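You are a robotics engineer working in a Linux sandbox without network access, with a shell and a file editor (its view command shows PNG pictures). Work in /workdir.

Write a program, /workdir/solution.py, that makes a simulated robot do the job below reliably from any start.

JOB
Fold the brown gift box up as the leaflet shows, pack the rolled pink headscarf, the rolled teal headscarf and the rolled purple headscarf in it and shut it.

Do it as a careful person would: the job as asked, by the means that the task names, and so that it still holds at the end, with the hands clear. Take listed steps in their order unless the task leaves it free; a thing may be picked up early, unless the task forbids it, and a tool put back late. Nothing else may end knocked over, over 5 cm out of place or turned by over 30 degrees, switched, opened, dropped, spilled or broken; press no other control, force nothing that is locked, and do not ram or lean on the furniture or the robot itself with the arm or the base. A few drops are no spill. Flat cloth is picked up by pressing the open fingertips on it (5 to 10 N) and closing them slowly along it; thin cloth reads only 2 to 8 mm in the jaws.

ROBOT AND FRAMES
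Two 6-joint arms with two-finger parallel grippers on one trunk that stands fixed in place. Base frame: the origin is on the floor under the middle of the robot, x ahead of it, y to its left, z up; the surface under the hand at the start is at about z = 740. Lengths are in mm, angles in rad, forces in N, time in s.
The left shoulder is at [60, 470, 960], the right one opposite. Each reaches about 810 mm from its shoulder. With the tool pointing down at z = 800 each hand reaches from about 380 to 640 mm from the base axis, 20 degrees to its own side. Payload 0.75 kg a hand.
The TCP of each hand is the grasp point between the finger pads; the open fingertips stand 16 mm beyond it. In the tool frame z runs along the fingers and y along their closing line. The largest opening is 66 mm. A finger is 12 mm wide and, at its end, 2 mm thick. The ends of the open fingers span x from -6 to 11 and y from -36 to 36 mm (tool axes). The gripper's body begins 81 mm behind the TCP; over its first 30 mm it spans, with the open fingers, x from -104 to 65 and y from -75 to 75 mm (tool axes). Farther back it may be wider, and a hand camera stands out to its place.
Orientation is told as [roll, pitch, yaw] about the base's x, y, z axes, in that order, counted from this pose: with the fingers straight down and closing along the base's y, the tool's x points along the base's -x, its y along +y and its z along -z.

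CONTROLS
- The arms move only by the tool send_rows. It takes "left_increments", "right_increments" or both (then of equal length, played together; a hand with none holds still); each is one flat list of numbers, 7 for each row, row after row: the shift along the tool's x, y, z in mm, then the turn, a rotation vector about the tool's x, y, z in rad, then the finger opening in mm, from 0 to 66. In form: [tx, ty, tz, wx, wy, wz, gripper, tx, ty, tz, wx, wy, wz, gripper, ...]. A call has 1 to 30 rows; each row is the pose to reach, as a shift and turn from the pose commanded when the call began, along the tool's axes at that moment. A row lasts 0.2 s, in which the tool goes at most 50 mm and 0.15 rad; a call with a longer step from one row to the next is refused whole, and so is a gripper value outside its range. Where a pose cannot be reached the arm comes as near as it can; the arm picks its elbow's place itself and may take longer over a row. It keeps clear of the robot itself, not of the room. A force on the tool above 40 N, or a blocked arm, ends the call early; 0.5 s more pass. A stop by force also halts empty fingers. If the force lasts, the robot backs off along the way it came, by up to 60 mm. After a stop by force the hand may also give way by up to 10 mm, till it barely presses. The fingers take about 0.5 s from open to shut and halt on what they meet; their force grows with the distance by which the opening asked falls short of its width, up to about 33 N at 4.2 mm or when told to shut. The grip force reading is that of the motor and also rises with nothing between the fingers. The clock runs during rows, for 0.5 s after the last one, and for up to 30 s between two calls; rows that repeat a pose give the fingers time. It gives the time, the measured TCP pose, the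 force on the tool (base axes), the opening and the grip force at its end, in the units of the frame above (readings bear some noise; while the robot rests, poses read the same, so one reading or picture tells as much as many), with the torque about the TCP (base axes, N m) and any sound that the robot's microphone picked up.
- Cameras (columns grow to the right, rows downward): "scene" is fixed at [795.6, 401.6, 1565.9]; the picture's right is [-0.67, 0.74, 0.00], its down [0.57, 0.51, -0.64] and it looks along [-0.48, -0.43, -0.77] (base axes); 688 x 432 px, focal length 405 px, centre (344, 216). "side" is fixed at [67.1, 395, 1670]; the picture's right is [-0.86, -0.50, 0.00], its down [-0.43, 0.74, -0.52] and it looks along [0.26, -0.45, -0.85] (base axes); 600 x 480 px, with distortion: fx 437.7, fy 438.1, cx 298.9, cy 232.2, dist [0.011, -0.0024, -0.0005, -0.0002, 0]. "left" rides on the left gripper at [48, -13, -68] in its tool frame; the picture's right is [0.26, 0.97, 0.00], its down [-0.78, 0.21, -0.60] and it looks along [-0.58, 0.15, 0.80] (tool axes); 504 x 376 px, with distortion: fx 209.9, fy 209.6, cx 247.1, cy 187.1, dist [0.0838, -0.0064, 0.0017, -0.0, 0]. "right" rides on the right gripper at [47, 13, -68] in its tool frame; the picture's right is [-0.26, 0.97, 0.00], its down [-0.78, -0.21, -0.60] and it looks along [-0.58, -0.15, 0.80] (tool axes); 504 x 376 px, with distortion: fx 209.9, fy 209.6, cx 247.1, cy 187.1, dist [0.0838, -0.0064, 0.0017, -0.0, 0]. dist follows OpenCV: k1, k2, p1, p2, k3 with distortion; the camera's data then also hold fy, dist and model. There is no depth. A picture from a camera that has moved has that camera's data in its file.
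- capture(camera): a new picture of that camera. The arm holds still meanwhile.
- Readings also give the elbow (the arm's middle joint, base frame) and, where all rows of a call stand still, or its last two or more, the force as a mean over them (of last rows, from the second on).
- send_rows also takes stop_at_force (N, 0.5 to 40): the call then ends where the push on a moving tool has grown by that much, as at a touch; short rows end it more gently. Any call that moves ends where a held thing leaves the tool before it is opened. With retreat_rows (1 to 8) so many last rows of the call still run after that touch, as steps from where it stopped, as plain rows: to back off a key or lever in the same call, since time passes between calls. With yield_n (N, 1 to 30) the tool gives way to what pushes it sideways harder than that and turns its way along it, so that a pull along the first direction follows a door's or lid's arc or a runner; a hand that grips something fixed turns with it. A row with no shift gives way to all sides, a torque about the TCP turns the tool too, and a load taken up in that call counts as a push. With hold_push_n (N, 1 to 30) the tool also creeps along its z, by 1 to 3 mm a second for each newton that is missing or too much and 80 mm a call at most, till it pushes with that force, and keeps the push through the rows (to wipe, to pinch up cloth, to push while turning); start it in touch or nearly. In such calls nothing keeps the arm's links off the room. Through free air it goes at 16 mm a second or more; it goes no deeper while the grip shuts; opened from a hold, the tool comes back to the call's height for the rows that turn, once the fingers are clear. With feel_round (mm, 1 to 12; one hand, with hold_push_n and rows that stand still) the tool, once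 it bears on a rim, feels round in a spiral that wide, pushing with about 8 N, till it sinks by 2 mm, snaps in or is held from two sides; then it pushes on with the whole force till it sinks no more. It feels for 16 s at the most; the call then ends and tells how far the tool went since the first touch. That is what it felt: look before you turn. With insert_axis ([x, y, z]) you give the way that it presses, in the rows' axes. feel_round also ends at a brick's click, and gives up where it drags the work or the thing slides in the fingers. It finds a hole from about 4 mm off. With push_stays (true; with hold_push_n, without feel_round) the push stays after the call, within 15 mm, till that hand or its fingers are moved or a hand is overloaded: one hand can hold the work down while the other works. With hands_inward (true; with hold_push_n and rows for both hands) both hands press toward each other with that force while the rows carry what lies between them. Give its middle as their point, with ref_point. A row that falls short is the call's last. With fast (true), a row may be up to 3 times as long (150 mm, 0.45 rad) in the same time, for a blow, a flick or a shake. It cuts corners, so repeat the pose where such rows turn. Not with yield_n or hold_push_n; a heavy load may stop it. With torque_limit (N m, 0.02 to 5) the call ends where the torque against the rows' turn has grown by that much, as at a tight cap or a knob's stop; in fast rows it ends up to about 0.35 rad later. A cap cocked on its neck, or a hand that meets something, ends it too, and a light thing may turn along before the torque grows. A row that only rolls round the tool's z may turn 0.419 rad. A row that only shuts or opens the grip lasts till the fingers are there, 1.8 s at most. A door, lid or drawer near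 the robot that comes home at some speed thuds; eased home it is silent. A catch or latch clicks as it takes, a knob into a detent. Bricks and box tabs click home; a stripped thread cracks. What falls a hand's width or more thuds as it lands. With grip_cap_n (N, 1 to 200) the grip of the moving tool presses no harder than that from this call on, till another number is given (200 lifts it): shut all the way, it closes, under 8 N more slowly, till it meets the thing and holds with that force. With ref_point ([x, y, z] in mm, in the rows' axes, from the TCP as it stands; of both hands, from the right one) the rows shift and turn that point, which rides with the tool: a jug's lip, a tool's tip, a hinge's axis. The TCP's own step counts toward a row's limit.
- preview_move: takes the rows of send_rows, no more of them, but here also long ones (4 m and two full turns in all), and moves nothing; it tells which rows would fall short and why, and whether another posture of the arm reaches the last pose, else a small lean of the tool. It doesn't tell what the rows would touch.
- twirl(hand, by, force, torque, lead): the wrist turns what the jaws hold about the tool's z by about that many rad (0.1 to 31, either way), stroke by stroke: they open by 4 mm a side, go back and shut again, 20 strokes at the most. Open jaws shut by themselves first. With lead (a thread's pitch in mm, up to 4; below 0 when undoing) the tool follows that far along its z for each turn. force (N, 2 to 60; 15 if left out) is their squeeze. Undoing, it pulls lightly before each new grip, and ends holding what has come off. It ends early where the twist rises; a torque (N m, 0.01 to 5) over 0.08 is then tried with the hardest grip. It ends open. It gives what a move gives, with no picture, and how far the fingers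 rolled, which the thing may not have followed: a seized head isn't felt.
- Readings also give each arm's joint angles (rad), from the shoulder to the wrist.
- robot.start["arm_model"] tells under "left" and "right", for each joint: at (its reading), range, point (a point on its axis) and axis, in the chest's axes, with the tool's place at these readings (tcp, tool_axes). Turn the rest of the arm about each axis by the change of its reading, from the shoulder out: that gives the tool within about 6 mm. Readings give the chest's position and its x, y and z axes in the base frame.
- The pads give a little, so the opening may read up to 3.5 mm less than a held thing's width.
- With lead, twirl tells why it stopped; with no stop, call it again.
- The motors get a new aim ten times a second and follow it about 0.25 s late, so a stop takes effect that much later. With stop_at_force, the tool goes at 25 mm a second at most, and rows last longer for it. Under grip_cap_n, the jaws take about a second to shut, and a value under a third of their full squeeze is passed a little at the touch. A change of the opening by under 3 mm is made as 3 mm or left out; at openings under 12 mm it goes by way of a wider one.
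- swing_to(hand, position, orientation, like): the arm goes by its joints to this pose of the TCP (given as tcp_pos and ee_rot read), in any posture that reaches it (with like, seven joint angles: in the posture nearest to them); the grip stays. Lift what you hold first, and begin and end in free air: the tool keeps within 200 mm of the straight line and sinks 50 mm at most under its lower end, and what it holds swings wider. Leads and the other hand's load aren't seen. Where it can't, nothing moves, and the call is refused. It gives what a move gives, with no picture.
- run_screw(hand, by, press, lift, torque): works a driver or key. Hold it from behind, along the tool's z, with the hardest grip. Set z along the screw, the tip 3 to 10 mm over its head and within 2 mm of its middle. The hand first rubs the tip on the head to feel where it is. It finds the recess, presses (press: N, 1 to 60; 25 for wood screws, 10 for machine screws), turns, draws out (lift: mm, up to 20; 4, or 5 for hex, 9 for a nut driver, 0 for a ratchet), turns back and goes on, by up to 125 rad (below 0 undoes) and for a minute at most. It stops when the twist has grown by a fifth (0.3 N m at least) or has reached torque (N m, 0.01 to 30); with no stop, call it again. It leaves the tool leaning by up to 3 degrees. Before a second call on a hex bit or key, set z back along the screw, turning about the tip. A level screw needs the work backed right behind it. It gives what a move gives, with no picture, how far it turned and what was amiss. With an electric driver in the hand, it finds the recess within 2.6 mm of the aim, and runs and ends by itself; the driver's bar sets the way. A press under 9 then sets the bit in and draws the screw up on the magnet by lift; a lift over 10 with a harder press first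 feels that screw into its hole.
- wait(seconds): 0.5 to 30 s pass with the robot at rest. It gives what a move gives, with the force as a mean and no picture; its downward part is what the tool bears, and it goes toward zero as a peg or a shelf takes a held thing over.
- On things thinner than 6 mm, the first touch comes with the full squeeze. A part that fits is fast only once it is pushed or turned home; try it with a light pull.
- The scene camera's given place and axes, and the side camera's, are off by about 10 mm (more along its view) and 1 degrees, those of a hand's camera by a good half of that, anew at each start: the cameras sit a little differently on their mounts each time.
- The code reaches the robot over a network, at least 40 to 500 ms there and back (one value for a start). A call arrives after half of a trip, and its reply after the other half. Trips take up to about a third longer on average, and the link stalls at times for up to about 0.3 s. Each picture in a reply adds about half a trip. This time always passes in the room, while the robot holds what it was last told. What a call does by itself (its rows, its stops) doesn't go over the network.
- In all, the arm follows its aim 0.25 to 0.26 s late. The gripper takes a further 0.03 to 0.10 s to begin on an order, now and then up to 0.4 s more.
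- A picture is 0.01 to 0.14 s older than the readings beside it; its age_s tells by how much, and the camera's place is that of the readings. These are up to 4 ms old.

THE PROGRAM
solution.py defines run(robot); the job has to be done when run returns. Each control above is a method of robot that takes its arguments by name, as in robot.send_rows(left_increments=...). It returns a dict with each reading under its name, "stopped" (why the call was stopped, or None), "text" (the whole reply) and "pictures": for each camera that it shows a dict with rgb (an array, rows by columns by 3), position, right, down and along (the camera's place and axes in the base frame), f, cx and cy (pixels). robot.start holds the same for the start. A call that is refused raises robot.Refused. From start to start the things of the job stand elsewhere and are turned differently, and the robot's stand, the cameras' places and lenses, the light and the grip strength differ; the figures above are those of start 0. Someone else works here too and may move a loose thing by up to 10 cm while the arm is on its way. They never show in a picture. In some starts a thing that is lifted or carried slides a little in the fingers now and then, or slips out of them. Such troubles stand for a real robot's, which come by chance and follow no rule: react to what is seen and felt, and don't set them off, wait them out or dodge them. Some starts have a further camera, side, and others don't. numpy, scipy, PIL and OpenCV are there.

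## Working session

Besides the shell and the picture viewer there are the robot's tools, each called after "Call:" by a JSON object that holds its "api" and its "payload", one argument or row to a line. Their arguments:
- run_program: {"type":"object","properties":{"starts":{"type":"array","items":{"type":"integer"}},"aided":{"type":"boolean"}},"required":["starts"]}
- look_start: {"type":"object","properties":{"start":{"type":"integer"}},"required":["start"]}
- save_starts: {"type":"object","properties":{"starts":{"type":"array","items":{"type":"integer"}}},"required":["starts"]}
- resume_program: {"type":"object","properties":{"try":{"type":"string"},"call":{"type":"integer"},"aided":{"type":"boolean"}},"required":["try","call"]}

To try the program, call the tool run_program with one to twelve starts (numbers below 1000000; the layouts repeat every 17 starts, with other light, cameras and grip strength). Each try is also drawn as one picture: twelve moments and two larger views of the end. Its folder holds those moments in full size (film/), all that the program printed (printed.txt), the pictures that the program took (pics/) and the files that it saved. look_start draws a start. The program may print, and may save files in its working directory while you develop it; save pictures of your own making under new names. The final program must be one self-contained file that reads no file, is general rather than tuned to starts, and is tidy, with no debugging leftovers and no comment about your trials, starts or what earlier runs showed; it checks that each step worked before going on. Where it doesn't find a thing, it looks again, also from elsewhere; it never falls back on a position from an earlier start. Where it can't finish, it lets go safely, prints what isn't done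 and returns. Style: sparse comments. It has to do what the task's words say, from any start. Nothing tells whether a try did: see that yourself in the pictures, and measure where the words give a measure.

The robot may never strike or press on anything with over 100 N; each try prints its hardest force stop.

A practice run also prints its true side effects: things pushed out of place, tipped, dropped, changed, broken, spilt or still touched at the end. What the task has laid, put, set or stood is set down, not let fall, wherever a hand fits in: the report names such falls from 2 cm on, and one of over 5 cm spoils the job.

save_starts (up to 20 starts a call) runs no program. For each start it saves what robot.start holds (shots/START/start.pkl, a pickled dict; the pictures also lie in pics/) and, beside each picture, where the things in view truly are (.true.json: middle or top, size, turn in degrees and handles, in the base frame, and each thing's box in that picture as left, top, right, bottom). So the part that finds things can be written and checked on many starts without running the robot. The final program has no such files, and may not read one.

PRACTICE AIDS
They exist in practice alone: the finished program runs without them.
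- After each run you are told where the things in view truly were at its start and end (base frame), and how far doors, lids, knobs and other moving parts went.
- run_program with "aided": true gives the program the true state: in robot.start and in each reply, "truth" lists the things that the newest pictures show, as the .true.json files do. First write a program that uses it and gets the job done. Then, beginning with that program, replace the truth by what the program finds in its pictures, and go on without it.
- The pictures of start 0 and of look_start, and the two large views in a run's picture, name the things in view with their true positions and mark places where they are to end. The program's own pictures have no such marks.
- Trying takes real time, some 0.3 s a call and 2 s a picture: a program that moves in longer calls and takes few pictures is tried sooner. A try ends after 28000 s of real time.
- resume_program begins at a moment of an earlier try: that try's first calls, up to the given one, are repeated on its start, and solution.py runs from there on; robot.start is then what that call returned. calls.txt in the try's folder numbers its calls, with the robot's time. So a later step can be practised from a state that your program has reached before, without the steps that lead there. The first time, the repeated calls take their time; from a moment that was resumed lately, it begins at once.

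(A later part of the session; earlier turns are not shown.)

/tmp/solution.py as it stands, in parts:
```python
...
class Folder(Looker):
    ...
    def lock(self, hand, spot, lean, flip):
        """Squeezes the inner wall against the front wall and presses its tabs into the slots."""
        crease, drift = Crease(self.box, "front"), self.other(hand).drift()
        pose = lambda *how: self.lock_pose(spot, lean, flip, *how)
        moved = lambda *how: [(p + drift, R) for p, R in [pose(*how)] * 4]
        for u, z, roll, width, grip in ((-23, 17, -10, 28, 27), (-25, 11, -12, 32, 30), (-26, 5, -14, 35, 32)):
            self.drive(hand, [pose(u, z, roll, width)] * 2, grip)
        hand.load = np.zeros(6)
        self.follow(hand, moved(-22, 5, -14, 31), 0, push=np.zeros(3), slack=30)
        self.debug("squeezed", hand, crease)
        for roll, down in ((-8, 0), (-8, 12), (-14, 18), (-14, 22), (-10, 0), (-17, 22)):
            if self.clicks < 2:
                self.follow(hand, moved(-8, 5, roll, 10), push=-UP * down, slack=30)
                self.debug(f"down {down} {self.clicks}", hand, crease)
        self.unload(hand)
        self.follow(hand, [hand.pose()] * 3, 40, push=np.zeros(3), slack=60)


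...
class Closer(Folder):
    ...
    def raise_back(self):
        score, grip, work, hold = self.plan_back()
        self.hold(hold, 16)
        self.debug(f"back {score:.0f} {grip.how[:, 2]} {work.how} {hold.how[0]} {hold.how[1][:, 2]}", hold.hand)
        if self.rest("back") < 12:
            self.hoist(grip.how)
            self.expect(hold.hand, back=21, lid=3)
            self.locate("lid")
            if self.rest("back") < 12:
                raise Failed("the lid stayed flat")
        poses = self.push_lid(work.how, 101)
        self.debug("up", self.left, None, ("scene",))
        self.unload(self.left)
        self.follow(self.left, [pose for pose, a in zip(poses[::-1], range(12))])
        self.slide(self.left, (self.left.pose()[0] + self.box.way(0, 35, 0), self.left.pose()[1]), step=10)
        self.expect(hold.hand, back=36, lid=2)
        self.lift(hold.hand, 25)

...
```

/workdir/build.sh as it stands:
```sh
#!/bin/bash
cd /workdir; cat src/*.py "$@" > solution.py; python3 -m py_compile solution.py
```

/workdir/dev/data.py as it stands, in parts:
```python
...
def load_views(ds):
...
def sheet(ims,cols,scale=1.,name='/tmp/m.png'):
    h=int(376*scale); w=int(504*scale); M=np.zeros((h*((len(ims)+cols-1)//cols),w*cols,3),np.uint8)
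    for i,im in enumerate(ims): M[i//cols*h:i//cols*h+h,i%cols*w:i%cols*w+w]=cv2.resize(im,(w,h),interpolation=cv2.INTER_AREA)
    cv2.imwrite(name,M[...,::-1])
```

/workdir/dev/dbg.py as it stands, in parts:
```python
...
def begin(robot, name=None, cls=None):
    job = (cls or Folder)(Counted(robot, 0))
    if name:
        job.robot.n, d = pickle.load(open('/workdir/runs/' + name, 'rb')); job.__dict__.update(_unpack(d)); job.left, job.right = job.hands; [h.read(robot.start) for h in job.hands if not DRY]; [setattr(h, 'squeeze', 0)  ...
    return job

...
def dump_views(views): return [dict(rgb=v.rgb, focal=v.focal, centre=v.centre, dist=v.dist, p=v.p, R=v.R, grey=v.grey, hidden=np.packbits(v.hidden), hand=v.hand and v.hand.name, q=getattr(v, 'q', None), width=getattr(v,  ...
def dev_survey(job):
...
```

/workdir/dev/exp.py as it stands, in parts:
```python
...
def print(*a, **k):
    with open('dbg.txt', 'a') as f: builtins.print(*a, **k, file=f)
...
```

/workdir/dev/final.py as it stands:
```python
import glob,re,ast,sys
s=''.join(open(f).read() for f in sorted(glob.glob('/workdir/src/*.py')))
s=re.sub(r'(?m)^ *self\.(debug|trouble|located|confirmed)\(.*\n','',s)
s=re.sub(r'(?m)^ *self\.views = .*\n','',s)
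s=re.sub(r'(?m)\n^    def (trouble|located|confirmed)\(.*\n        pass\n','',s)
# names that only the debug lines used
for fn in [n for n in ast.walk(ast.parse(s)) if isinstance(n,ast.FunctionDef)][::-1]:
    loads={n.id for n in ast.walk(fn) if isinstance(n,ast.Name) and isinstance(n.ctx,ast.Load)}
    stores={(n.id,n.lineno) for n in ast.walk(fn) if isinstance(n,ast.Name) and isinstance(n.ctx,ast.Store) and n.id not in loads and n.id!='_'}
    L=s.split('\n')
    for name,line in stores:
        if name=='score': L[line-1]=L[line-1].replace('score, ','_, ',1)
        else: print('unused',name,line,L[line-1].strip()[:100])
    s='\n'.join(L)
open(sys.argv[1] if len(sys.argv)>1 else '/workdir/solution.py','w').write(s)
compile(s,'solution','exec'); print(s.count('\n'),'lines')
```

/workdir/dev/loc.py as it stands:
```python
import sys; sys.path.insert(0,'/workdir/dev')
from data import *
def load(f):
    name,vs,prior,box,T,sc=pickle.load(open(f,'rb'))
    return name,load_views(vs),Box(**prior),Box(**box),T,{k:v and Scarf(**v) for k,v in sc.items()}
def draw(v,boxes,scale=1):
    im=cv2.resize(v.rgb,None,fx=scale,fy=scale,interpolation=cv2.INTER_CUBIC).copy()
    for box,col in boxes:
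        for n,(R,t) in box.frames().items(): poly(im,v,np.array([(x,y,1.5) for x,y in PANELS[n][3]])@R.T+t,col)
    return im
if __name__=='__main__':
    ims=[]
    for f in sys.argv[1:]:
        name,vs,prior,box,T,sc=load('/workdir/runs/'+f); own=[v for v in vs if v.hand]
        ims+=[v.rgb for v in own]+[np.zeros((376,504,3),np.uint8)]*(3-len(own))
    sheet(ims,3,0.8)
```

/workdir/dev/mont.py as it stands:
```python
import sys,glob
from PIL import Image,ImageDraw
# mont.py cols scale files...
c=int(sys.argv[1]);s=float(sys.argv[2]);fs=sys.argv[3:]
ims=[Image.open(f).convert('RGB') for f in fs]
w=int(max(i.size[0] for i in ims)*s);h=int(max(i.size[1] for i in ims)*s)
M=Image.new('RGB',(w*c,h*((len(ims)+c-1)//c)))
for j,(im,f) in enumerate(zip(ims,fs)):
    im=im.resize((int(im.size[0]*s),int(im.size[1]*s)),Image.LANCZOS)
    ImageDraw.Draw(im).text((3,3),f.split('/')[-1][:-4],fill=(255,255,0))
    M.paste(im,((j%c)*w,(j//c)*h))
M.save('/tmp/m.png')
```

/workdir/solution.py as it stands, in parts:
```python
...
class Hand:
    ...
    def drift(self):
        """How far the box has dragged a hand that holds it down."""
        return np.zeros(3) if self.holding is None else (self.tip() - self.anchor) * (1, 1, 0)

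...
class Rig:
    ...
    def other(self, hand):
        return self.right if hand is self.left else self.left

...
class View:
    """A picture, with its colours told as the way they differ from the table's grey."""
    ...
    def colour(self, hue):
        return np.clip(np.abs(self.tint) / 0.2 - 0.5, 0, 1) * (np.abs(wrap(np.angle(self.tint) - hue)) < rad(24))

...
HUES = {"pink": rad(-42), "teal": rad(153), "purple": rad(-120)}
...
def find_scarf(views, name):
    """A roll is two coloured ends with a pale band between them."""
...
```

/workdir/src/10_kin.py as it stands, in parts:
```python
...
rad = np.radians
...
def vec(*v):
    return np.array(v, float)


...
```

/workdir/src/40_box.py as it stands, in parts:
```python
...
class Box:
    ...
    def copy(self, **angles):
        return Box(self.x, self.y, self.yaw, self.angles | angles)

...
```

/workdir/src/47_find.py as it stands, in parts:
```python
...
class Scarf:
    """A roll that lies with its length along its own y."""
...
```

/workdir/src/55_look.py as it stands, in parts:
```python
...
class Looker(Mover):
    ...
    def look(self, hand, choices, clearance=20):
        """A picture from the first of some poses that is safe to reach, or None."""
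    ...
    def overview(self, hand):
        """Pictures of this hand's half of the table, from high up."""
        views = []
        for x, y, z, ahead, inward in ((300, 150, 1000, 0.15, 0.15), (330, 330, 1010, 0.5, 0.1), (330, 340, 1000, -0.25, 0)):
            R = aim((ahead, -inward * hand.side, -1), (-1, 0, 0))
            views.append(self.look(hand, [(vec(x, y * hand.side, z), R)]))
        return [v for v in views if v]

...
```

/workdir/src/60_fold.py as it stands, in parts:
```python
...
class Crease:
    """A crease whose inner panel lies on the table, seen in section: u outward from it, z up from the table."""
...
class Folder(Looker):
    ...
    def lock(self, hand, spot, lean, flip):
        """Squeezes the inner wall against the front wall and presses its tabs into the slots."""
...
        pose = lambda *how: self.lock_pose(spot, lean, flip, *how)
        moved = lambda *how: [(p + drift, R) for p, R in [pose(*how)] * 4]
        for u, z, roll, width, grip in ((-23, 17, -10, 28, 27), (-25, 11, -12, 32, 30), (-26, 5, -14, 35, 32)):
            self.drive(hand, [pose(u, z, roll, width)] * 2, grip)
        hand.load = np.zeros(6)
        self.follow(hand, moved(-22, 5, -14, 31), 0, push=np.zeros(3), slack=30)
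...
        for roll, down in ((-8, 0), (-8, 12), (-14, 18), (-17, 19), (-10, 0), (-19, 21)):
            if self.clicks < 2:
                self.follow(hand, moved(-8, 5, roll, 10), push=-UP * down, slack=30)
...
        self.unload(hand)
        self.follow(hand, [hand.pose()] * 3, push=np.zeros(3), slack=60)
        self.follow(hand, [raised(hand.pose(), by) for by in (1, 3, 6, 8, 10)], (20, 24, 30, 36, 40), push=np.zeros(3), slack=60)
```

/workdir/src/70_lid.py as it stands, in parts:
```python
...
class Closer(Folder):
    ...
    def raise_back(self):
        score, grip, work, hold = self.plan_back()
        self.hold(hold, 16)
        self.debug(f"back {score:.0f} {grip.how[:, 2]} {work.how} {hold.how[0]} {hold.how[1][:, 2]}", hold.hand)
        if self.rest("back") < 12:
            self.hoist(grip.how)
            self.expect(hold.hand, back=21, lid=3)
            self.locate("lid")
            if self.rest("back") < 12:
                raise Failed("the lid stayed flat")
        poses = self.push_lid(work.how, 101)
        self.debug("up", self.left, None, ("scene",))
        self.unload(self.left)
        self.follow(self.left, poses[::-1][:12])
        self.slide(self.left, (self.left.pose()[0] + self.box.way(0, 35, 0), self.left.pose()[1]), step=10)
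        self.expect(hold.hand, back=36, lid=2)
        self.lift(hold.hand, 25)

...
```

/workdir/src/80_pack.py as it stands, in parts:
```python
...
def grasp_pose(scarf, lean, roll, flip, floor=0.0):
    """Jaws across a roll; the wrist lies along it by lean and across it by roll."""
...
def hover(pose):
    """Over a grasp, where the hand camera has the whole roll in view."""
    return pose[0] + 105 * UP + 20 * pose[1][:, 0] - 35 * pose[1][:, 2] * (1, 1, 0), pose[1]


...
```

```bash
cd /workdir; python3 - <<'E'
from dev.sub import *
sub('src/70_lid.py',"[pose for pose, a in zip(poses[::-1], range(12))]","poses[::-1][:12]")
sub('src/60_fold.py','''        crease, drift = Crease(self.box, "front"), self.other(hand).drift()
''','''        drift = self.other(hand).drift()
''')
sub('src/60_fold.py','self.debug("squeezed", hand, crease)','self.debug("squeezed", hand, Crease(self.box, "front"))')
sub('src/60_fold.py','self.debug(f"down {down} {self.clicks}", hand, crease)','self.debug(f"down {down} {self.clicks}", hand, Crease(self.box, "front"))')
E
python3 dev/final.py; cp -r src backup/src_058; cp solution.py backup/final_058.py
```

```text
2297 lines
```

Call:
{"api": "run_program", "payload": {
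  "starts": [37,38,41,42]
}}

```text
start 37: the program ran to its end; ended at 2036 s after 1003 calls; force stops 0; side effects: none; picture: runs/058_start37/film.png
truly, at the start (base frame, mm): brown gift box middle [420.0, -2.0, 741.0], turned -22.0 degrees; rolled pink headscarf middle [492.0, 396.0, 752.0], turned -177.0 degrees; brown gift box inside top [421.0, 0.0, 743.0], turned -22.0 degrees; rolled teal headscarf middle [320.0, -251.0, 752.0], turned -74.0 degrees; rolled purple headscarf middle [427.0, -357.0, 752.0], turned -20.0 degrees; brown gift box inner wall middle [363.0, -140.0, 741.0], turned to -0.0 degrees (shut 90.0, open 0.0); brown gift box wall top middle [374.0, -115.0, 741.0], turned to -0.0 degrees (shut 90.0, open 0.0); brown gift box right front ear middle [495.0, -138.0, 741.0], turned to -0.0 degrees (shut 90.0, open 0.0); brown gift box front wall middle [384.0, -90.0, 741.0], turned to -0.0 degrees (shut 90.0, open 0.0); brown gift box left side middle [309.0, 44.0, 741.0], turned to 0.0 degrees (shut 90.0, open 0.0); brown gift box left back ear middle [345.0, 132.0, 741.0], turned to 0.0 degrees (shut 90.0, open 0.0); brown gift box left front ear middle [272.0, -46.0, 741.0], turned to -0.0 degrees (shut 90.0, open 0.0); brown gift box right side middle [532.0, -47.0, 741.0], turned to 0.0 degrees (shut 90.0, open 0.0); brown gift box left lid wing middle [391.0, 215.0, 741.0], turned to 0.0 degrees (shut 90.0, open 0.0); brown gift box back wall middle [457.0, 87.0, 741.0], turned to -0.0 degrees (shut 90.0, open 0.0); brown gift box lid middle [491.0, 171.0, 741.0], turned to -0.0 degrees (shut 90.0, open 0.0)
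truly, at the end (base frame, mm): brown gift box middle [389.0, -74.0, 741.0], turned 1.0 degrees; rolled pink headscarf middle [337.0, -71.0, 755.0], turned 180.0 degrees; brown gift box inside top [389.0, -72.0, 743.0], turned 1.0 degrees; rolled teal headscarf middle [444.0, -66.0, 755.0], turned 0.0 degrees; rolled purple headscarf middle [390.0, -68.0, 755.0], turned -180.0 degrees; brown gift box left front ear middle [322.0, -143.0, 766.0], turned to 89.6 degrees (shut 90.0, open 0.0); brown gift box wall top middle [390.0, -142.0, 790.0], turned to 80.2 degrees (shut 90.0, open 0.0); brown gift box front wall middle [390.0, -145.0, 766.0], turned to 89.5 degrees (shut 90.0, open 0.0); brown gift box inner wall middle [390.0, -138.0, 767.0], turned to 98.8 degrees (shut 90.0, open 0.0); brown gift box lid flap middle [390.0, -134.0, 771.0], turned to 87.3 degrees (shut 90.0, open 0.0); brown gift box right front ear middle [457.0, -141.0, 766.0], turned to 89.6 degrees (shut 90.0, open 0.0); brown gift box left lid wing middle [297.0, -71.0, 772.0], turned to 90.7 degrees (shut 90.0, open 0.0); brown gift box left side middle [292.0, -75.0, 766.0], turned to 89.2 degrees (shut 90.0, open 0.0); brown gift box lid middle [389.0, -66.0, 790.0], turned to 92.3 degrees (shut 90.0, open 0.0); brown gift box right lid wing middle [481.0, -68.0, 772.0], turned to 89.1 degrees (shut 90.0, open 0.0); brown gift box right side middle [486.0, -72.0, 766.0], turned to 89.2 degrees (shut 90.0, open 0.0)
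truly, parts that move: brown gift box inner wall turns from 90 (shut) to 0 (open) degrees: -0 at the start, -1.1 to 109.6 on the way, 98.8 at the end; brown gift box wall top turns from 90 (shut) to 0 (open) degrees: -0 at the start, -0.1 to 98.3 on the way, 80.2 at the end; brown gift box right front ear turns from 90 (shut) to 0 (open) degrees: -0 at the start, -14.2 to 156.2 on the way, 89.6 at the end; brown gift box front wall turns from 90 (shut) to 0 (open) degrees: -0 at the start, -0 to 92.3 on the way, 89.5 at the end; brown gift box left side turns from 90 (shut) to 0 (open) degrees: 0 at the start, 0 to 146.9 on the way, 89.2 at the end; brown gift box left back ear turns from 90 (shut) to 0 (open) degrees: 0 at the start, -27.9 to 151 on the way, 89.4 at the end; brown gift box left front ear turns from 90 (shut) to 0 (open) degrees: -0 at the start, -27.9 to 156.8 on the way, 89.6 at the end; brown gift box right side turns from 90 (shut) to 0 (open) degrees: 0 at the start, 0 to 141.8 on the way, 89.2 at the end
The box is folded, packed and shut.

start 38: the program ran to its end; ended at 2323 s after 1348 calls; force stops 0; side effects: none; picture: runs/058_start38/film.png
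truly, at the start (base frame, mm): brown gift box middle [401.0, -42.0, 741.0], turned 0.0 degrees; rolled pink headscarf middle [529.0, 325.0, 752.0], turned 117.0 degrees; brown gift box inside top [401.0, -40.0, 743.0], turned 0.0 degrees; rolled teal headscarf middle [333.0, -296.0, 752.0], turned -114.0 degrees; rolled purple headscarf middle [509.0, -291.0, 752.0], turned -111.0 degrees; brown gift box left back ear middle [280.0, 53.0, 741.0], turned to 0.0 degrees (shut 90.0, open 0.0); brown gift box left lid wing middle [290.0, 147.0, 741.0], turned to 0.0 degrees (shut 90.0, open 0.0); brown gift box back wall middle [401.0, 54.0, 741.0], turned to -0.0 degrees (shut 90.0, open 0.0); brown gift box lid middle [400.0, 145.0, 741.0], turned to -0.0 degrees (shut 90.0, open 0.0); brown gift box left side middle [280.0, -42.0, 741.0], turned to 0.0 degrees (shut 90.0, open 0.0); brown gift box lid flap middle [400.0, 231.0, 741.0], turned to 0.0 degrees (shut 90.0, open 0.0); brown gift box right lid wing middle [511.0, 148.0, 741.0], turned to 0.0 degrees (shut 90.0, open 0.0); brown gift box right back ear middle [521.0, 54.0, 741.0], turned to 0.0 degrees (shut 90.0, open 0.0); brown gift box inner wall middle [401.0, -192.0, 741.0], turned to -0.0 degrees (shut 90.0, open 0.0); brown gift box right side middle [522.0, -41.0, 741.0], turned to 0.0 degrees (shut 90.0, open 0.0); brown gift box wall top middle [401.0, -165.0, 741.0], turned to -0.0 degrees (shut 90.0, open 0.0)
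truly, at the end (base frame, mm): brown gift box middle [373.0, -38.0, 742.0], turned 0.0 degrees; rolled pink headscarf middle [529.0, 325.0, 752.0], turned 117.0 degrees; brown gift box inside top [373.0, -36.0, 743.0], turned 0.0 degrees; rolled teal headscarf middle [333.0, -296.0, 752.0], turned -114.0 degrees; rolled purple headscarf middle [509.0, -291.0, 752.0], turned -111.0 degrees; brown gift box lid flap middle [374.0, 234.0, 742.0], turned to 0.0 degrees (shut 90.0, open 0.0); brown gift box inner wall middle [372.0, -188.0, 742.0], turned to 0.1 degrees (shut 90.0, open 0.0); brown gift box wall top middle [372.0, -161.0, 742.0], turned to -0.1 degrees (shut 90.0, open 0.0); brown gift box left front ear middle [300.0, -112.0, 770.0], turned to 78.1 degrees (shut 90.0, open 0.0); brown gift box left lid wing middle [264.0, 152.0, 742.0], turned to 0.0 degrees (shut 90.0, open 0.0); brown gift box lid middle [374.0, 148.0, 741.0], turned to 0.0 degrees (shut 90.0, open 0.0); brown gift box front wall middle [372.0, -134.0, 742.0], turned to 0.0 degrees (shut 90.0, open 0.0); brown gift box right front ear middle [446.0, -108.0, 771.0], turned to 87.3 degrees (shut 90.0, open 0.0); brown gift box right lid wing middle [484.0, 151.0, 742.0], turned to 0.2 degrees (shut 90.0, open 0.0); brown gift box left side middle [272.0, -37.0, 765.0], turned to 80.3 degrees (shut 90.0, open 0.0); brown gift box left back ear middle [299.0, 36.0, 770.0], turned to 78.8 degrees (shut 90.0, open 0.0)
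truly, parts that move: brown gift box left back ear turns from 90 (shut) to 0 (open) degrees: 0 at the start, -32.3 to 153.9 on the way, 78.8 at the end; brown gift box left lid wing turns from 90 (shut) to 0 (open) degrees: 0 at the start, 0 to 0 on the way, 0 at the end; brown gift box back wall turns from 90 (shut) to 0 (open) degrees: -0 at the start, -0.1 to -0 on the way, 0 at the end; brown gift box lid turns from 90 (shut) to 0 (open) degrees: -0 at the start, -0 to 0.1 on the way, 0 at the end; brown gift box left side turns from 90 (shut) to 0 (open) degrees: 0 at the start, 0 to 148.4 on the way, 80.3 at the end; brown gift box lid flap turns from 90 (shut) to 0 (open) degrees: 0 at the start, 0 to 0 on the way, 0 at the end; brown gift box right lid wing turns from 90 (shut) to 0 (open) degrees: 0 at the start, 0 to 0.2 on the way, 0.2 at the end; brown gift box right back ear turns from 90 (shut) to 0 (open) degrees: 0 at the start, -16.3 to 154.2 on the way, 79.2 at the end
raising the far side: the side+ stayed flat
creasing the wall top: the teal headscarf keeps moving
creasing the wall top: the teal headscarf keeps moving
creasing the wall top: the teal headscarf keeps moving
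creasing the wall top: the teal headscarf keeps moving
creasing the wall top: the teal headscarf keeps moving
creasing the wall top: the teal headscarf keeps moving
creasing the wall top: the teal headscarf keeps moving
creasing the wall top: the teal headscarf keeps moving
Stopped, as creasing the wall top failed. Not done: creasing the wall top, rolling the front wall in, folding in the far wing, folding in the near wing, creasing the flap, raising the back wall, packing the pink headscarf, packing the teal headscarf, packing the purple headscarf, shutting the lid.

start 41: the program ran to its end; ended at 2428 s after 1185 calls; force stops 0; side effects: none; picture: runs/058_start41/film.png
truly, at the start (base frame, mm): brown gift box middle [351.0, 27.0, 741.0], turned -31.0 degrees; rolled pink headscarf middle [354.0, 343.0, 752.0], turned -96.0 degrees; brown gift box inside top [352.0, 28.0, 743.0], turned -31.0 degrees; rolled teal headscarf middle [464.0, -186.0, 752.0], turned 139.0 degrees; rolled purple headscarf middle [253.0, -278.0, 752.0], turned 71.0 degrees; brown gift box right front ear middle [404.0, -119.0, 741.0], turned to -0.0 degrees (shut 90.0, open 0.0); brown gift box left back ear middle [297.0, 171.0, 741.0], turned to 0.0 degrees (shut 90.0, open 0.0); brown gift box back wall middle [401.0, 109.0, 741.0], turned to -0.0 degrees (shut 90.0, open 0.0); brown gift box left side middle [248.0, 89.0, 741.0], turned to 0.0 degrees (shut 90.0, open 0.0); brown gift box inner wall middle [274.0, -102.0, 741.0], turned to -0.0 degrees (shut 90.0, open 0.0); brown gift box wall top middle [288.0, -79.0, 741.0], turned to -0.0 degrees (shut 90.0, open 0.0); brown gift box left lid wing middle [355.0, 246.0, 741.0], turned to 0.0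 degrees (shut 90.0, open 0.0); brown gift box front wall middle [302.0, -55.0, 741.0], turned to -0.0 degrees (shut 90.0, open 0.0); brown gift box lid middle [447.0, 186.0, 741.0], turned to -0.0 degrees (shut 90.0, open 0.0); brown gift box right side middle [455.0, -35.0, 741.0], turned to 0.0 degrees (shut 90.0, open 0.0); brown gift box left front ear middle [198.0, 6.0, 741.0], turned to -0.0 degrees (shut 90.0, open 0.0)
truly, at the end (base frame, mm): brown gift box middle [399.0, -65.0, 741.0], turned 1.0 degrees; rolled pink headscarf middle [346.0, -62.0, 755.0], turned 1.0 degrees; brown gift box inside top [399.0, -64.0, 743.0], turned 1.0 degrees; rolled teal headscarf middle [455.0, -51.0, 755.0], turned 2.0 degrees; rolled purple headscarf middle [400.0, -65.0, 755.0], turned 179.0 degrees; brown gift box left front ear middle [333.0, -135.0, 766.0], turned to 89.6 degrees (shut 90.0, open 0.0); brown gift box wall top middle [400.0, -134.0, 790.0], turned to 80.7 degrees (shut 90.0, open 0.0); brown gift box front wall middle [400.0, -137.0, 766.0], turned to 89.5 degrees (shut 90.0, open 0.0); brown gift box inner wall middle [400.0, -130.0, 767.0], turned to 98.5 degrees (shut 90.0, open 0.0); brown gift box lid flap middle [400.0, -126.0, 763.0], turned to 84.2 degrees (shut 90.0, open 0.0); brown gift box left side middle [303.0, -67.0, 766.0], turned to 89.7 degrees (shut 90.0, open 0.0); brown gift box left lid wing middle [307.0, -62.0, 768.0], turned to 90.7 degrees (shut 90.0, open 0.0); brown gift box lid middle [399.0, -58.0, 786.0], turned to 95.3 degrees (shut 90.0, open 0.0); brown gift box right side middle [496.0, -64.0, 766.0], turned to 89.7 degrees (shut 90.0, open 0.0); brown gift box right lid wing middle [491.0, -59.0, 768.0],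 turned to 89.6 degrees (shut 90.0, open 0.0); brown gift box left back ear middle [329.0, 2.0, 766.0], turned to 89.4 degrees (shut 90.0, open 0.0)
truly, parts that move: brown gift box right front ear turns from 90 (shut) to 0 (open) degrees: -0 at the start, -20.6 to 156.7 on the way, 89.9 at the end; brown gift box left back ear turns from 90 (shut) to 0 (open) degrees: 0 at the start, -36.4 to 159.2 on the way, 89.4 at the end; brown gift box back wall turns from 90 (shut) to 0 (open) degrees: -0 at the start, -0.1 to 90.6 on the way, 87.5 at the end; brown gift box left side turns from 90 (shut) to 0 (open) degrees: 0 at the start, 0 to 149.1 on the way, 89.7 at the end; brown gift box inner wall turns from 90 (shut) to 0 (open) degrees: -0 at the start, -1.1 to 110.1 on the way, 98.5 at the end; brown gift box wall top turns from 90 (shut) to 0 (open) degrees: -0 at the start, -0.1 to 101.1 on the way, 80.7 at the end; brown gift box left lid wing turns from 90 (shut) to 0 (open) degrees: 0 at the start, 0 to 172 on the way, 90.7 at the end; brown gift box front wall turns from 90 (shut) to 0 (open) degrees: -0 at the start, -0.1 to 92.8 on the way, 89.5 at the end
raising the far side: the side+ stayed flat
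creasing the wall top: the top stayed flat
folding in the near wing: the wing- stayed flat
The box is folded, packed and shut.

start 42: the program ran to its end; ended at 2006 s after 1077 calls; force stops 0; side effects: none; picture: runs/058_start42/film.png
truly, at the start (base frame, mm): brown gift box middle [288.0, -111.0, 741.0], turned -29.0 degrees; rolled pink headscarf middle [334.0, 419.0, 752.0], turned 166.0 degrees; brown gift box inside top [289.0, -109.0, 743.0], turned -29.0 degrees; rolled teal headscarf middle [235.0, -334.0, 752.0], turned 39.0 degrees; rolled purple headscarf middle [270.0, -491.0, 752.0], turned 50.0 degrees; brown gift box lid middle [379.0, 52.0, 741.0], turned to -0.0 degrees (shut 90.0, open 0.0); brown gift box back wall middle [335.0, -27.0, 741.0], turned to -0.0 degrees (shut 90.0, open 0.0); brown gift box left lid wing middle [285.0, 108.0, 741.0], turned to 0.0 degrees (shut 90.0, open 0.0); brown gift box lid flap middle [421.0, 127.0, 741.0], turned to 0.0 degrees (shut 90.0, open 0.0); brown gift box right lid wing middle [477.0, 1.0, 741.0], turned to 0.0 degrees (shut 90.0, open 0.0); brown gift box left back ear middle [230.0, 31.0, 741.0], turned to 0.0 degrees (shut 90.0, open 0.0); brown gift box right back ear middle [440.0, -86.0, 741.0], turned to 0.0 degrees (shut 90.0, open 0.0); brown gift box left side middle [183.0, -52.0, 741.0], turned to 0.0 degrees (shut 90.0, open 0.0); brown gift box right side middle [394.0, -169.0, 741.0], turned to 0.0 degrees (shut 90.0, open 0.0); brown gift box right front ear middle [346.0, -254.0, 741.0], turned to -0.0 degrees (shut 90.0, open 0.0); brown gift box inner wall middle [215.0, -242.0, 741.0], turned to -0.0 degrees (shut 90.0, open 0.0)
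truly, at the end (base frame, mm): brown gift box middle [396.0, -70.0, 741.0], turned -1.0 degrees; rolled pink headscarf middle [344.0, -61.0, 755.0], turned 179.0 degrees; brown gift box inside top [396.0, -69.0, 743.0], turned -1.0 degrees; rolled teal headscarf middle [450.0, -60.0, 755.0], turned -1.0 degrees; brown gift box wall top middle [395.0, -139.0, 790.0], turned to 79.8 degrees (shut 90.0, open 0.0); brown gift box front wall middle [395.0, -142.0, 766.0], turned to 89.5 degrees (shut 90.0, open 0.0); brown gift box inner wall middle [395.0, -135.0, 767.0], turned to 99.3 degrees (shut 90.0, open 0.0); brown gift box lid flap middle [395.0, -131.0, 772.0], turned to 87.5 degrees (shut 90.0, open 0.0); brown gift box right front ear middle [463.0, -140.0, 766.0], turned to 89.6 degrees (shut 90.0, open 0.0); brown gift box left lid wing middle [304.0, -65.0, 772.0], turned to 90.7 degrees (shut 90.0, open 0.0); brown gift box left side middle [299.0, -69.0, 766.0], turned to 89.1 degrees (shut 90.0, open 0.0); brown gift box lid middle [396.0, -63.0, 790.0], turned to 92.0 degrees (shut 90.0, open 0.0); brown gift box right lid wing middle [489.0, -68.0, 772.0], turned to 88.9 degrees (shut 90.0, open 0.0); brown gift box right side middle [493.0, -72.0, 766.0], turned to 89.1 degrees (shut 90.0, open 0.0); brown gift box left back ear middle [327.0, -1.0, 766.0], turned to 89.5 degrees (shut 90.0, open 0.0); brown gift box back wall middle [397.0, 2.0, 766.0], turned to 87.3 degrees (shut 90.0, open 0.0)
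truly, parts that move: brown gift box lid turns from 90 (shut) to 0 (open) degrees: -0 at the start, -1 to 92 on the way, 92 at the end; brown gift box back wall turns from 90 (shut) to 0 (open) degrees: -0 at the start, -0.1 to 90.6 on the way, 87.3 at the end; brown gift box left lid wing turns from 90 (shut) to 0 (open) degrees: 0 at the start, 0 to 172 on the way, 90.7 at the end; brown gift box lid flap turns from 90 (shut) to 0 (open) degrees: 0 at the start, 0 to 105 on the way, 87.5 at the end; brown gift box right lid wing turns from 90 (shut) to 0 (open) degrees: 0 at the start, 0 to 172 on the way, 88.9 at the end; brown gift box left back ear turns from 90 (shut) to 0 (open) degrees: 0 at the start, -24.3 to 152.6 on the way, 89.5 at the end; brown gift box right back ear turns from 90 (shut) to 0 (open) degrees: 0 at the start, -19.4 to 153.3 on the way, 89.5 at the end; brown gift box left side turns from 90 (shut) to 0 (open) degrees: 0 at the start, 0 to 145.7 on the way, 89.1 at the end
raising the near side: the teal headscarf has moved
shutting the lid: the lid doesn't come over
The box is folded, packed and shut.
```

```bash
cd /workdir; ls runs/058_start38 runs/058_start38/pics | head -20; ls runs/058_start38/pics | wc -l; ls runs/058_start38/pics | grep png | sed -n '95,135p' | tr '\n' ' '; cat dev/pic.py
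```

```text
runs/058_start38:
calls.txt
film
film.png
pics
printed.txt
solution.py

runs/058_start38/pics:
000_left.json
000_left.png
000_right.json
000_right.png
000_scene.json
000_scene.png
000_side.json
000_side.png
004_scene.json
004_scene.png
005_side.json
822
1185_side.png 1188_right.png 1191_right.png 1194_right.png 1197_right.png 119_left.png 1200_left.png 1203_left.png 1206_left.png 1209_right.png 1210_scene.png 1211_side.png 1214_right.png 1217_right.png 1220_right.png 1223_right.png 1226_left.png 1229_left.png 1232_left.png 1235_right.png 1236_scene.png 1237_side.png 123_left.png 1240_right.png 1243_right.png 1246_right.png 1249_right.png 1252_left.png 1255_left.png 1258_left.png 1261_right.png 1262_scene.png 1263_side.png 1266_right.png 1271_left.png 1274_right.png 1278_left.png 1281_right.png 1285_right.png 1288_right.png 1291_right.png import sys,glob,os,subprocess
# pic.py run cols scale call...
r=sys.argv[1]; calls=[int(l.split()[0].split(":")[0]) for l in open(f'runs/{r}/calls.txt') if 'capture' in l]
pics=[p for p in sorted(glob.glob(f'runs/{r}/pics/*.png'),key=lambda p:int(os.path.basename(p).split('_')[0])) if not os.path.basename(p).startswith('000')]
m=dict(zip(calls[::-1],pics[::-1]))
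subprocess.run(['python3','dev/mont.py',sys.argv[2],sys.argv[3]]+[m[int(c)] for c in sys.argv[4:]])
```

View /workdir/runs/058_start37/film.png

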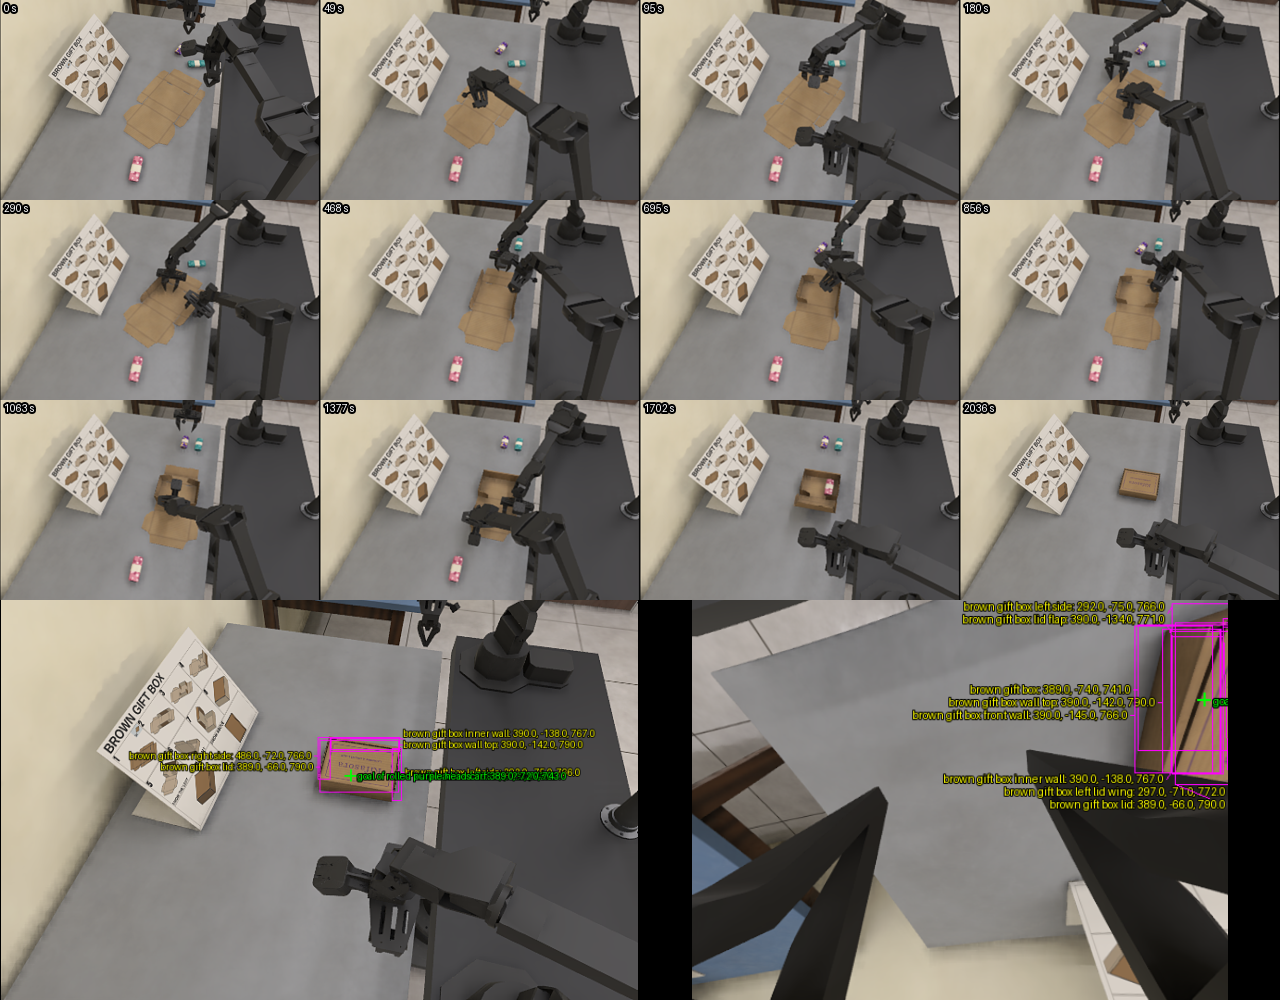

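```bash
cd /workdir; P=runs/058_start38/pics; python3 dev/mont.py 3 0.85 $P/1240_right.png $P/1243_right.png $P/1246_right.png $P/1249_right.png $P/1262_scene.png $P/1263_side.png
```

```text
(no output)
```

View /tmp/m.png

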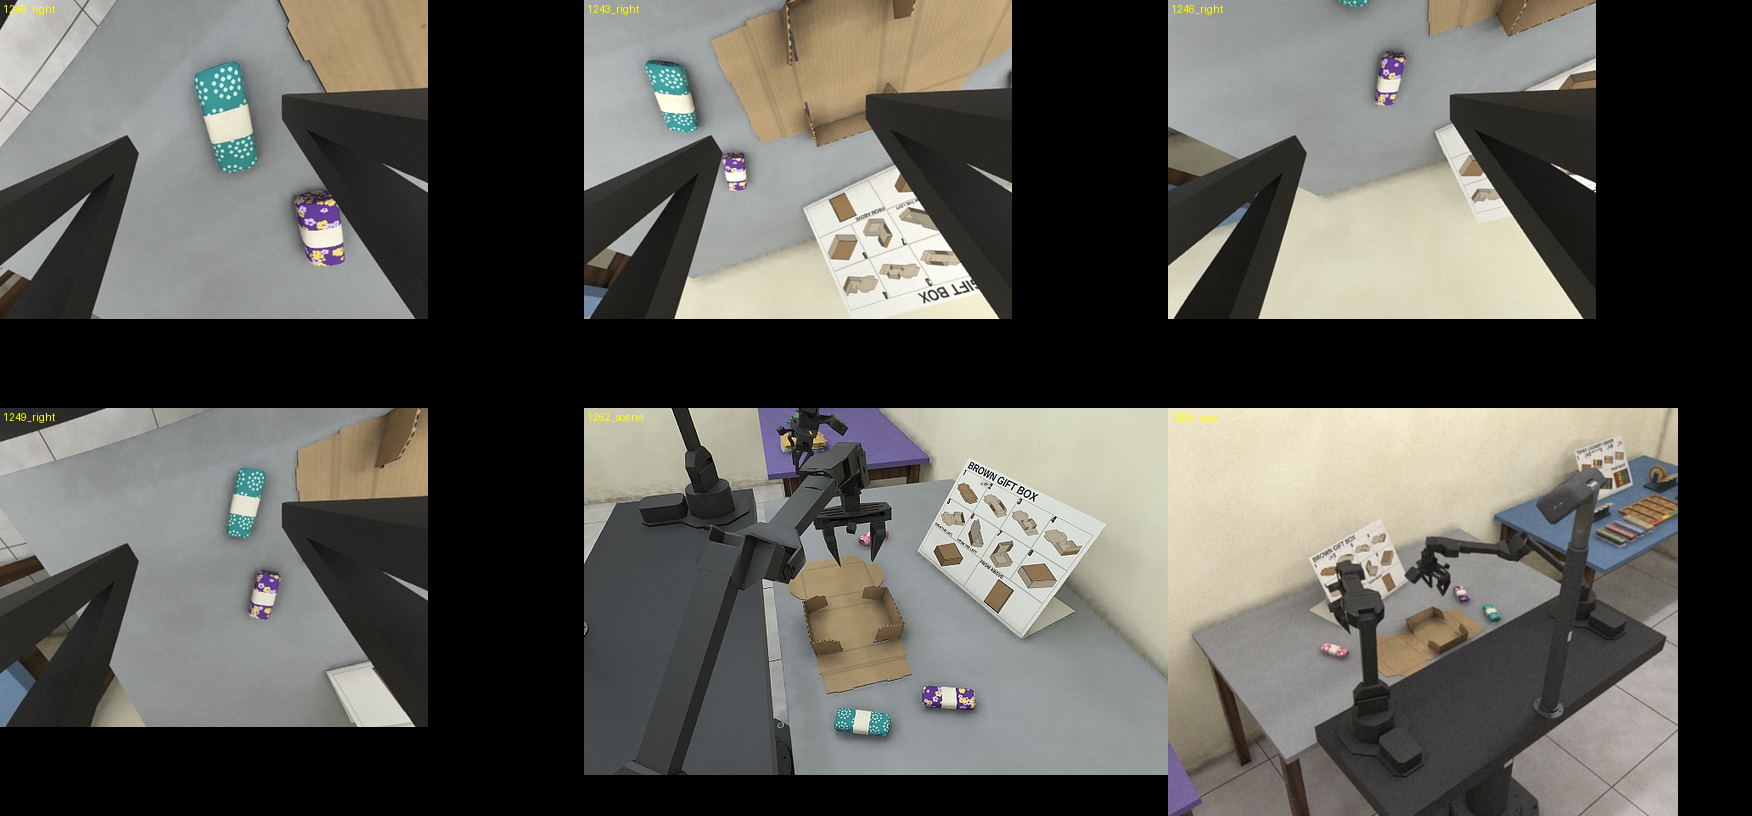

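```bash
cd /workdir; cat runs/058_start38/pics/1240_right.json | head -c 700; echo; cat > /tmp/t2.py <<'E'
import sys,json; sys.path.insert(0,'/workdir')
from solution import *
from PIL import Image
def load(f):
    d=json.load(open(f+'.json')); d=d.get('camera',d); d['rgb']=np.array(Image.open(f+'.png').convert('RGB')); return View(d)
for n in ('1240_right','1243_right','1249_right'):
    v=load('/workdir/runs/058_start38/pics/'+n); print(n,'grey',np.round(v.grey,2))
    teal=(v.rgb[...,1].astype(int)-v.rgb[...,0]>40)
    print(' rgb',np.median(v.rgb[teal],0),'hue',np.percentile(np.degrees(np.angle(v.tint[teal]))%360,[10,50,90]),'abs',np.median(abs(v.tint[teal])),'hidden',v.hidden[teal].mean(),'colour',v.colour(HUES['teal'])[teal].mean())
    s=find_scarf([v],'teal'); print(' ',s and vars(s))
E
python3 /tmp/t2.py
```

```text
{"position": [292.1, -275.2, 947.6], "right": [0.6332, 0.7698, -0.0801], "down": [0.7291, -0.5586, 0.3954], "along": [0.2597, -0.3088, -0.915], "f": 209.9, "cx": 247.1, "cy": 187.1, "fy": 209.6, "dist": [0.0838, -0.0064, 0.0017, -0.0, 0], "model": "radial", "age_s": 0.035}
1240_right grey (-0.02+0.01j)
 rgb [ 62. 147. 146.] hue [149.61696625 152.45818329 153.70539093] abs 0.7558693 hidden 0.0 colour 0.98320556
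  {'x': 327.26134592783103, 'y': -298.94757613719224, 'yaw': np.float64(1.1560223964623404)}
1243_right grey (-0.02+0.01j)
 rgb [ 71. 159. 156.] hue [149.65811462 152.16356659 153.24381561] abs 0.6715789 hidden 0.0 colour 0.9925831
  {'x': 322.6861224829856, 'y': -321.8689347085011, 'yaw': np.float64(1.1310631956539217)}
1249_right grey (-0.02+0.01j)
 rgb [ 66. 142. 141.] hue [150.83401489 152.33494568 153.22006531] abs 0.60990727 hidden 0.0 colour 0.9969466
  {'x': 319.71532178464366, 'y': -299.9007800818459, 'yaw': np.float64(1.1500782607956719)}
```

```bash
cd /workdir; cat > dev/exp_t.py <<'E'
def run(robot):
    job = begin(robot, None, Job)
    dev_survey(job)
    print(job.greys)
    views = job.overview(job.right)
    sc = job.scarves['teal'] or Scarf(333, -296, rad(-114))
    views.append(job.look(job.right, [hover(grasp_pose(sc, 0, 0, f)) for f in (1, -1)], 8))
    pickle.dump(dump_views(views), open('v.pkl', 'wb'))
    for v in views: print([(s := find_scarf([v], n)) and vec(s.x, s.y, s.yaw) for n in HUES])
E
./build.sh dev/dbg.py dev/exp_t.py; cat dev/showcon.py | head -20
```

```text
from loc import *
ims=[]
for f in sys.argv[1:]:
    vs,b=pickle.load(open('/workdir/runs/'+f,'rb')); v=load_views(vs)[0]; b=Box(**b); s=Sight(v); g=find_place([s],b,32)
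    ims+=[draw(v,[(b,(0,255,0)),(g,(255,0,0))]), cv2.resize(np.repeat(((s.votes+1)*127).astype(np.uint8)[...,None],3,2),(504,376))]
sheet(ims,2,1)
```

Call:
{"api": "run_program", "payload": {
  "starts": [38],
  "aided": true
}}

```text
start 38: the program ran to its end; ended at 141 s after 81 calls; force stops 0; side effects: none; picture: runs/059_start38/film.png
truly, at the start (base frame, mm): brown gift box middle [401.0, -42.0, 741.0], turned 0.0 degrees; rolled pink headscarf middle [529.0, 325.0, 752.0], turned 117.0 degrees; brown gift box inside top [401.0, -40.0, 743.0], turned 0.0 degrees; rolled teal headscarf middle [333.0, -296.0, 752.0], turned -114.0 degrees; rolled purple headscarf middle [509.0, -291.0, 752.0], turned -111.0 degrees; brown gift box left back ear middle [280.0, 53.0, 741.0], turned to 0.0 degrees (shut 90.0, open 0.0); brown gift box left lid wing middle [290.0, 147.0, 741.0], turned to 0.0 degrees (shut 90.0, open 0.0); brown gift box back wall middle [401.0, 54.0, 741.0], turned to -0.0 degrees (shut 90.0, open 0.0); brown gift box lid middle [400.0, 145.0, 741.0], turned to -0.0 degrees (shut 90.0, open 0.0); brown gift box left side middle [280.0, -42.0, 741.0], turned to 0.0 degrees (shut 90.0, open 0.0); brown gift box lid flap middle [400.0, 231.0, 741.0], turned to 0.0 degrees (shut 90.0, open 0.0); brown gift box right lid wing middle [511.0, 148.0, 741.0], turned to 0.0 degrees (shut 90.0, open 0.0); brown gift box right back ear middle [521.0, 54.0, 741.0], turned to 0.0 degrees (shut 90.0, open 0.0); brown gift box inner wall middle [401.0, -192.0, 741.0], turned to -0.0 degrees (shut 90.0, open 0.0); brown gift box right side middle [522.0, -41.0, 741.0], turned to 0.0 degrees (shut 90.0, open 0.0); brown gift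 box wall top middle [401.0, -165.0, 741.0], turned to -0.0 degrees (shut 90.0, open 0.0)
truly, at the end (base frame, mm): brown gift box middle [401.0, -42.0, 741.0], turned 0.0 degrees; rolled pink headscarf middle [529.0, 325.0, 752.0], turned 117.0 degrees; brown gift box inside top [401.0, -40.0, 743.0], turned 0.0 degrees; rolled teal headscarf middle [333.0, -296.0, 752.0], turned -114.0 degrees; rolled purple headscarf middle [509.0, -291.0, 752.0], turned -111.0 degrees; brown gift box inner wall middle [401.0, -192.0, 741.0], turned to -0.0 degrees (shut 90.0, open 0.0); brown gift box wall top middle [401.0, -165.0, 741.0], turned to -0.0 degrees (shut 90.0, open 0.0); brown gift box left front ear middle [281.0, -139.0, 741.0], turned to -0.0 degrees (shut 90.0, open 0.0); brown gift box front wall middle [401.0, -137.0, 741.0], turned to -0.0 degrees (shut 90.0, open 0.0); brown gift box left side middle [280.0, -42.0, 741.0], turned to 0.0 degrees (shut 90.0, open 0.0); brown gift box right front ear middle [522.0, -139.0, 741.0], turned to -0.0 degrees (shut 90.0, open 0.0); brown gift box lid flap middle [400.0, 231.0, 741.0], turned to 0.0 degrees (shut 90.0, open 0.0); brown gift box left lid wing middle [290.0, 147.0, 741.0], turned to 0.0 degrees (shut 90.0, open 0.0); brown gift box right side middle [522.0, -41.0, 741.0], turned to 0.0 degrees (shut 90.0, open 0.0); brown gift box lid middle [400.0, 145.0, 741.0], turned to -0.0 degrees (shut 90.0, open 0.0); brown gift box left back ear middle [280.0, 53.0, 741.0], turned to 0.0 degrees (shut 90.0, open 0.0)
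truly, parts that move: brown gift box left back ear turns from 90 (shut) to 0 (open) degrees: 0 at the start, 0 to 0 on the way, 0 at the end; brown gift box left lid wing turns from 90 (shut) to 0 (open) degrees: 0 at the start, 0 to 0 on the way, 0 at the end; brown gift box back wall turns from 90 (shut) to 0 (open) degrees: -0 at the start, -0 to -0 on the way, -0 at the end; brown gift box lid turns from 90 (shut) to 0 (open) degrees: -0 at the start, -0 to -0 on the way, -0 at the end; brown gift box left side turns from 90 (shut) to 0 (open) degrees: 0 at the start, 0 to 0 on the way, 0 at the end; brown gift box lid flap turns from 90 (shut) to 0 (open) degrees: 0 at the start, 0 to 0 on the way, 0 at the end; brown gift box right lid wing turns from 90 (shut) to 0 (open) degrees: 0 at the start, 0 to 0 on the way, 0 at the end; brown gift box right back ear turns from 90 (shut) to 0 (open) degrees: 0 at the start, 0 to 0 on the way, 0 at the end
  67 calib [0.4 0.6 0.4 0.6 0.8 0.4 0.8 1.2 0.8 0.7 0.6 0.6 0.5 0.4 0.7] [401.0, -42.0] 0.0  {}
gauge [ 8.2 -1.5  0.2] pi [ 1.4 -0.4  2.8] te [-0.6 -0.1  0.2] pu [ 3.1  0.  -1.1] leaf [703.3  13.7] 15
{'left': np.complex64(0.052096605+0.0051829815j), 'right': np.complex64(-0.019822598+0.011033535j)}
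[None, None, None]
[None, None, None]
[None, None, None]
[None, None, None]
```

```bash
cd /workdir; grep -n "def load_views" -A14 dev/loc.py; cat > /tmp/t3.py <<'E'
import sys; sys.path.insert(0,'/workdir/dev')
from loc import *
raw=pickle.load(open('/workdir/runs/059_start38/v.pkl','rb')); vs=load_views(raw); ims=[]
for v,r in zip(vs,raw):
    h=np.unpackbits(r['hidden'])[:376*504].reshape(376,504); print(v.p, h.mean(), r['width'])
    im=v.rgb.copy(); im[h>0]=im[h>0]//2+(120,0,0); ims.append(im)
sheet(ims,2,1)
E
python3 /tmp/t3.py
```

```text
[ 256.  -147.7 1050.4] 0.7136841438703141 66.0
[ 272.6 -322.7 1041.5] 0.7139479905437353 66.0
[ 308.2 -328.4 1062. ] 0.7304172998986829 66.0
[ 296.6 -264.9  920.3] 0.7131617274569402 66.0
```

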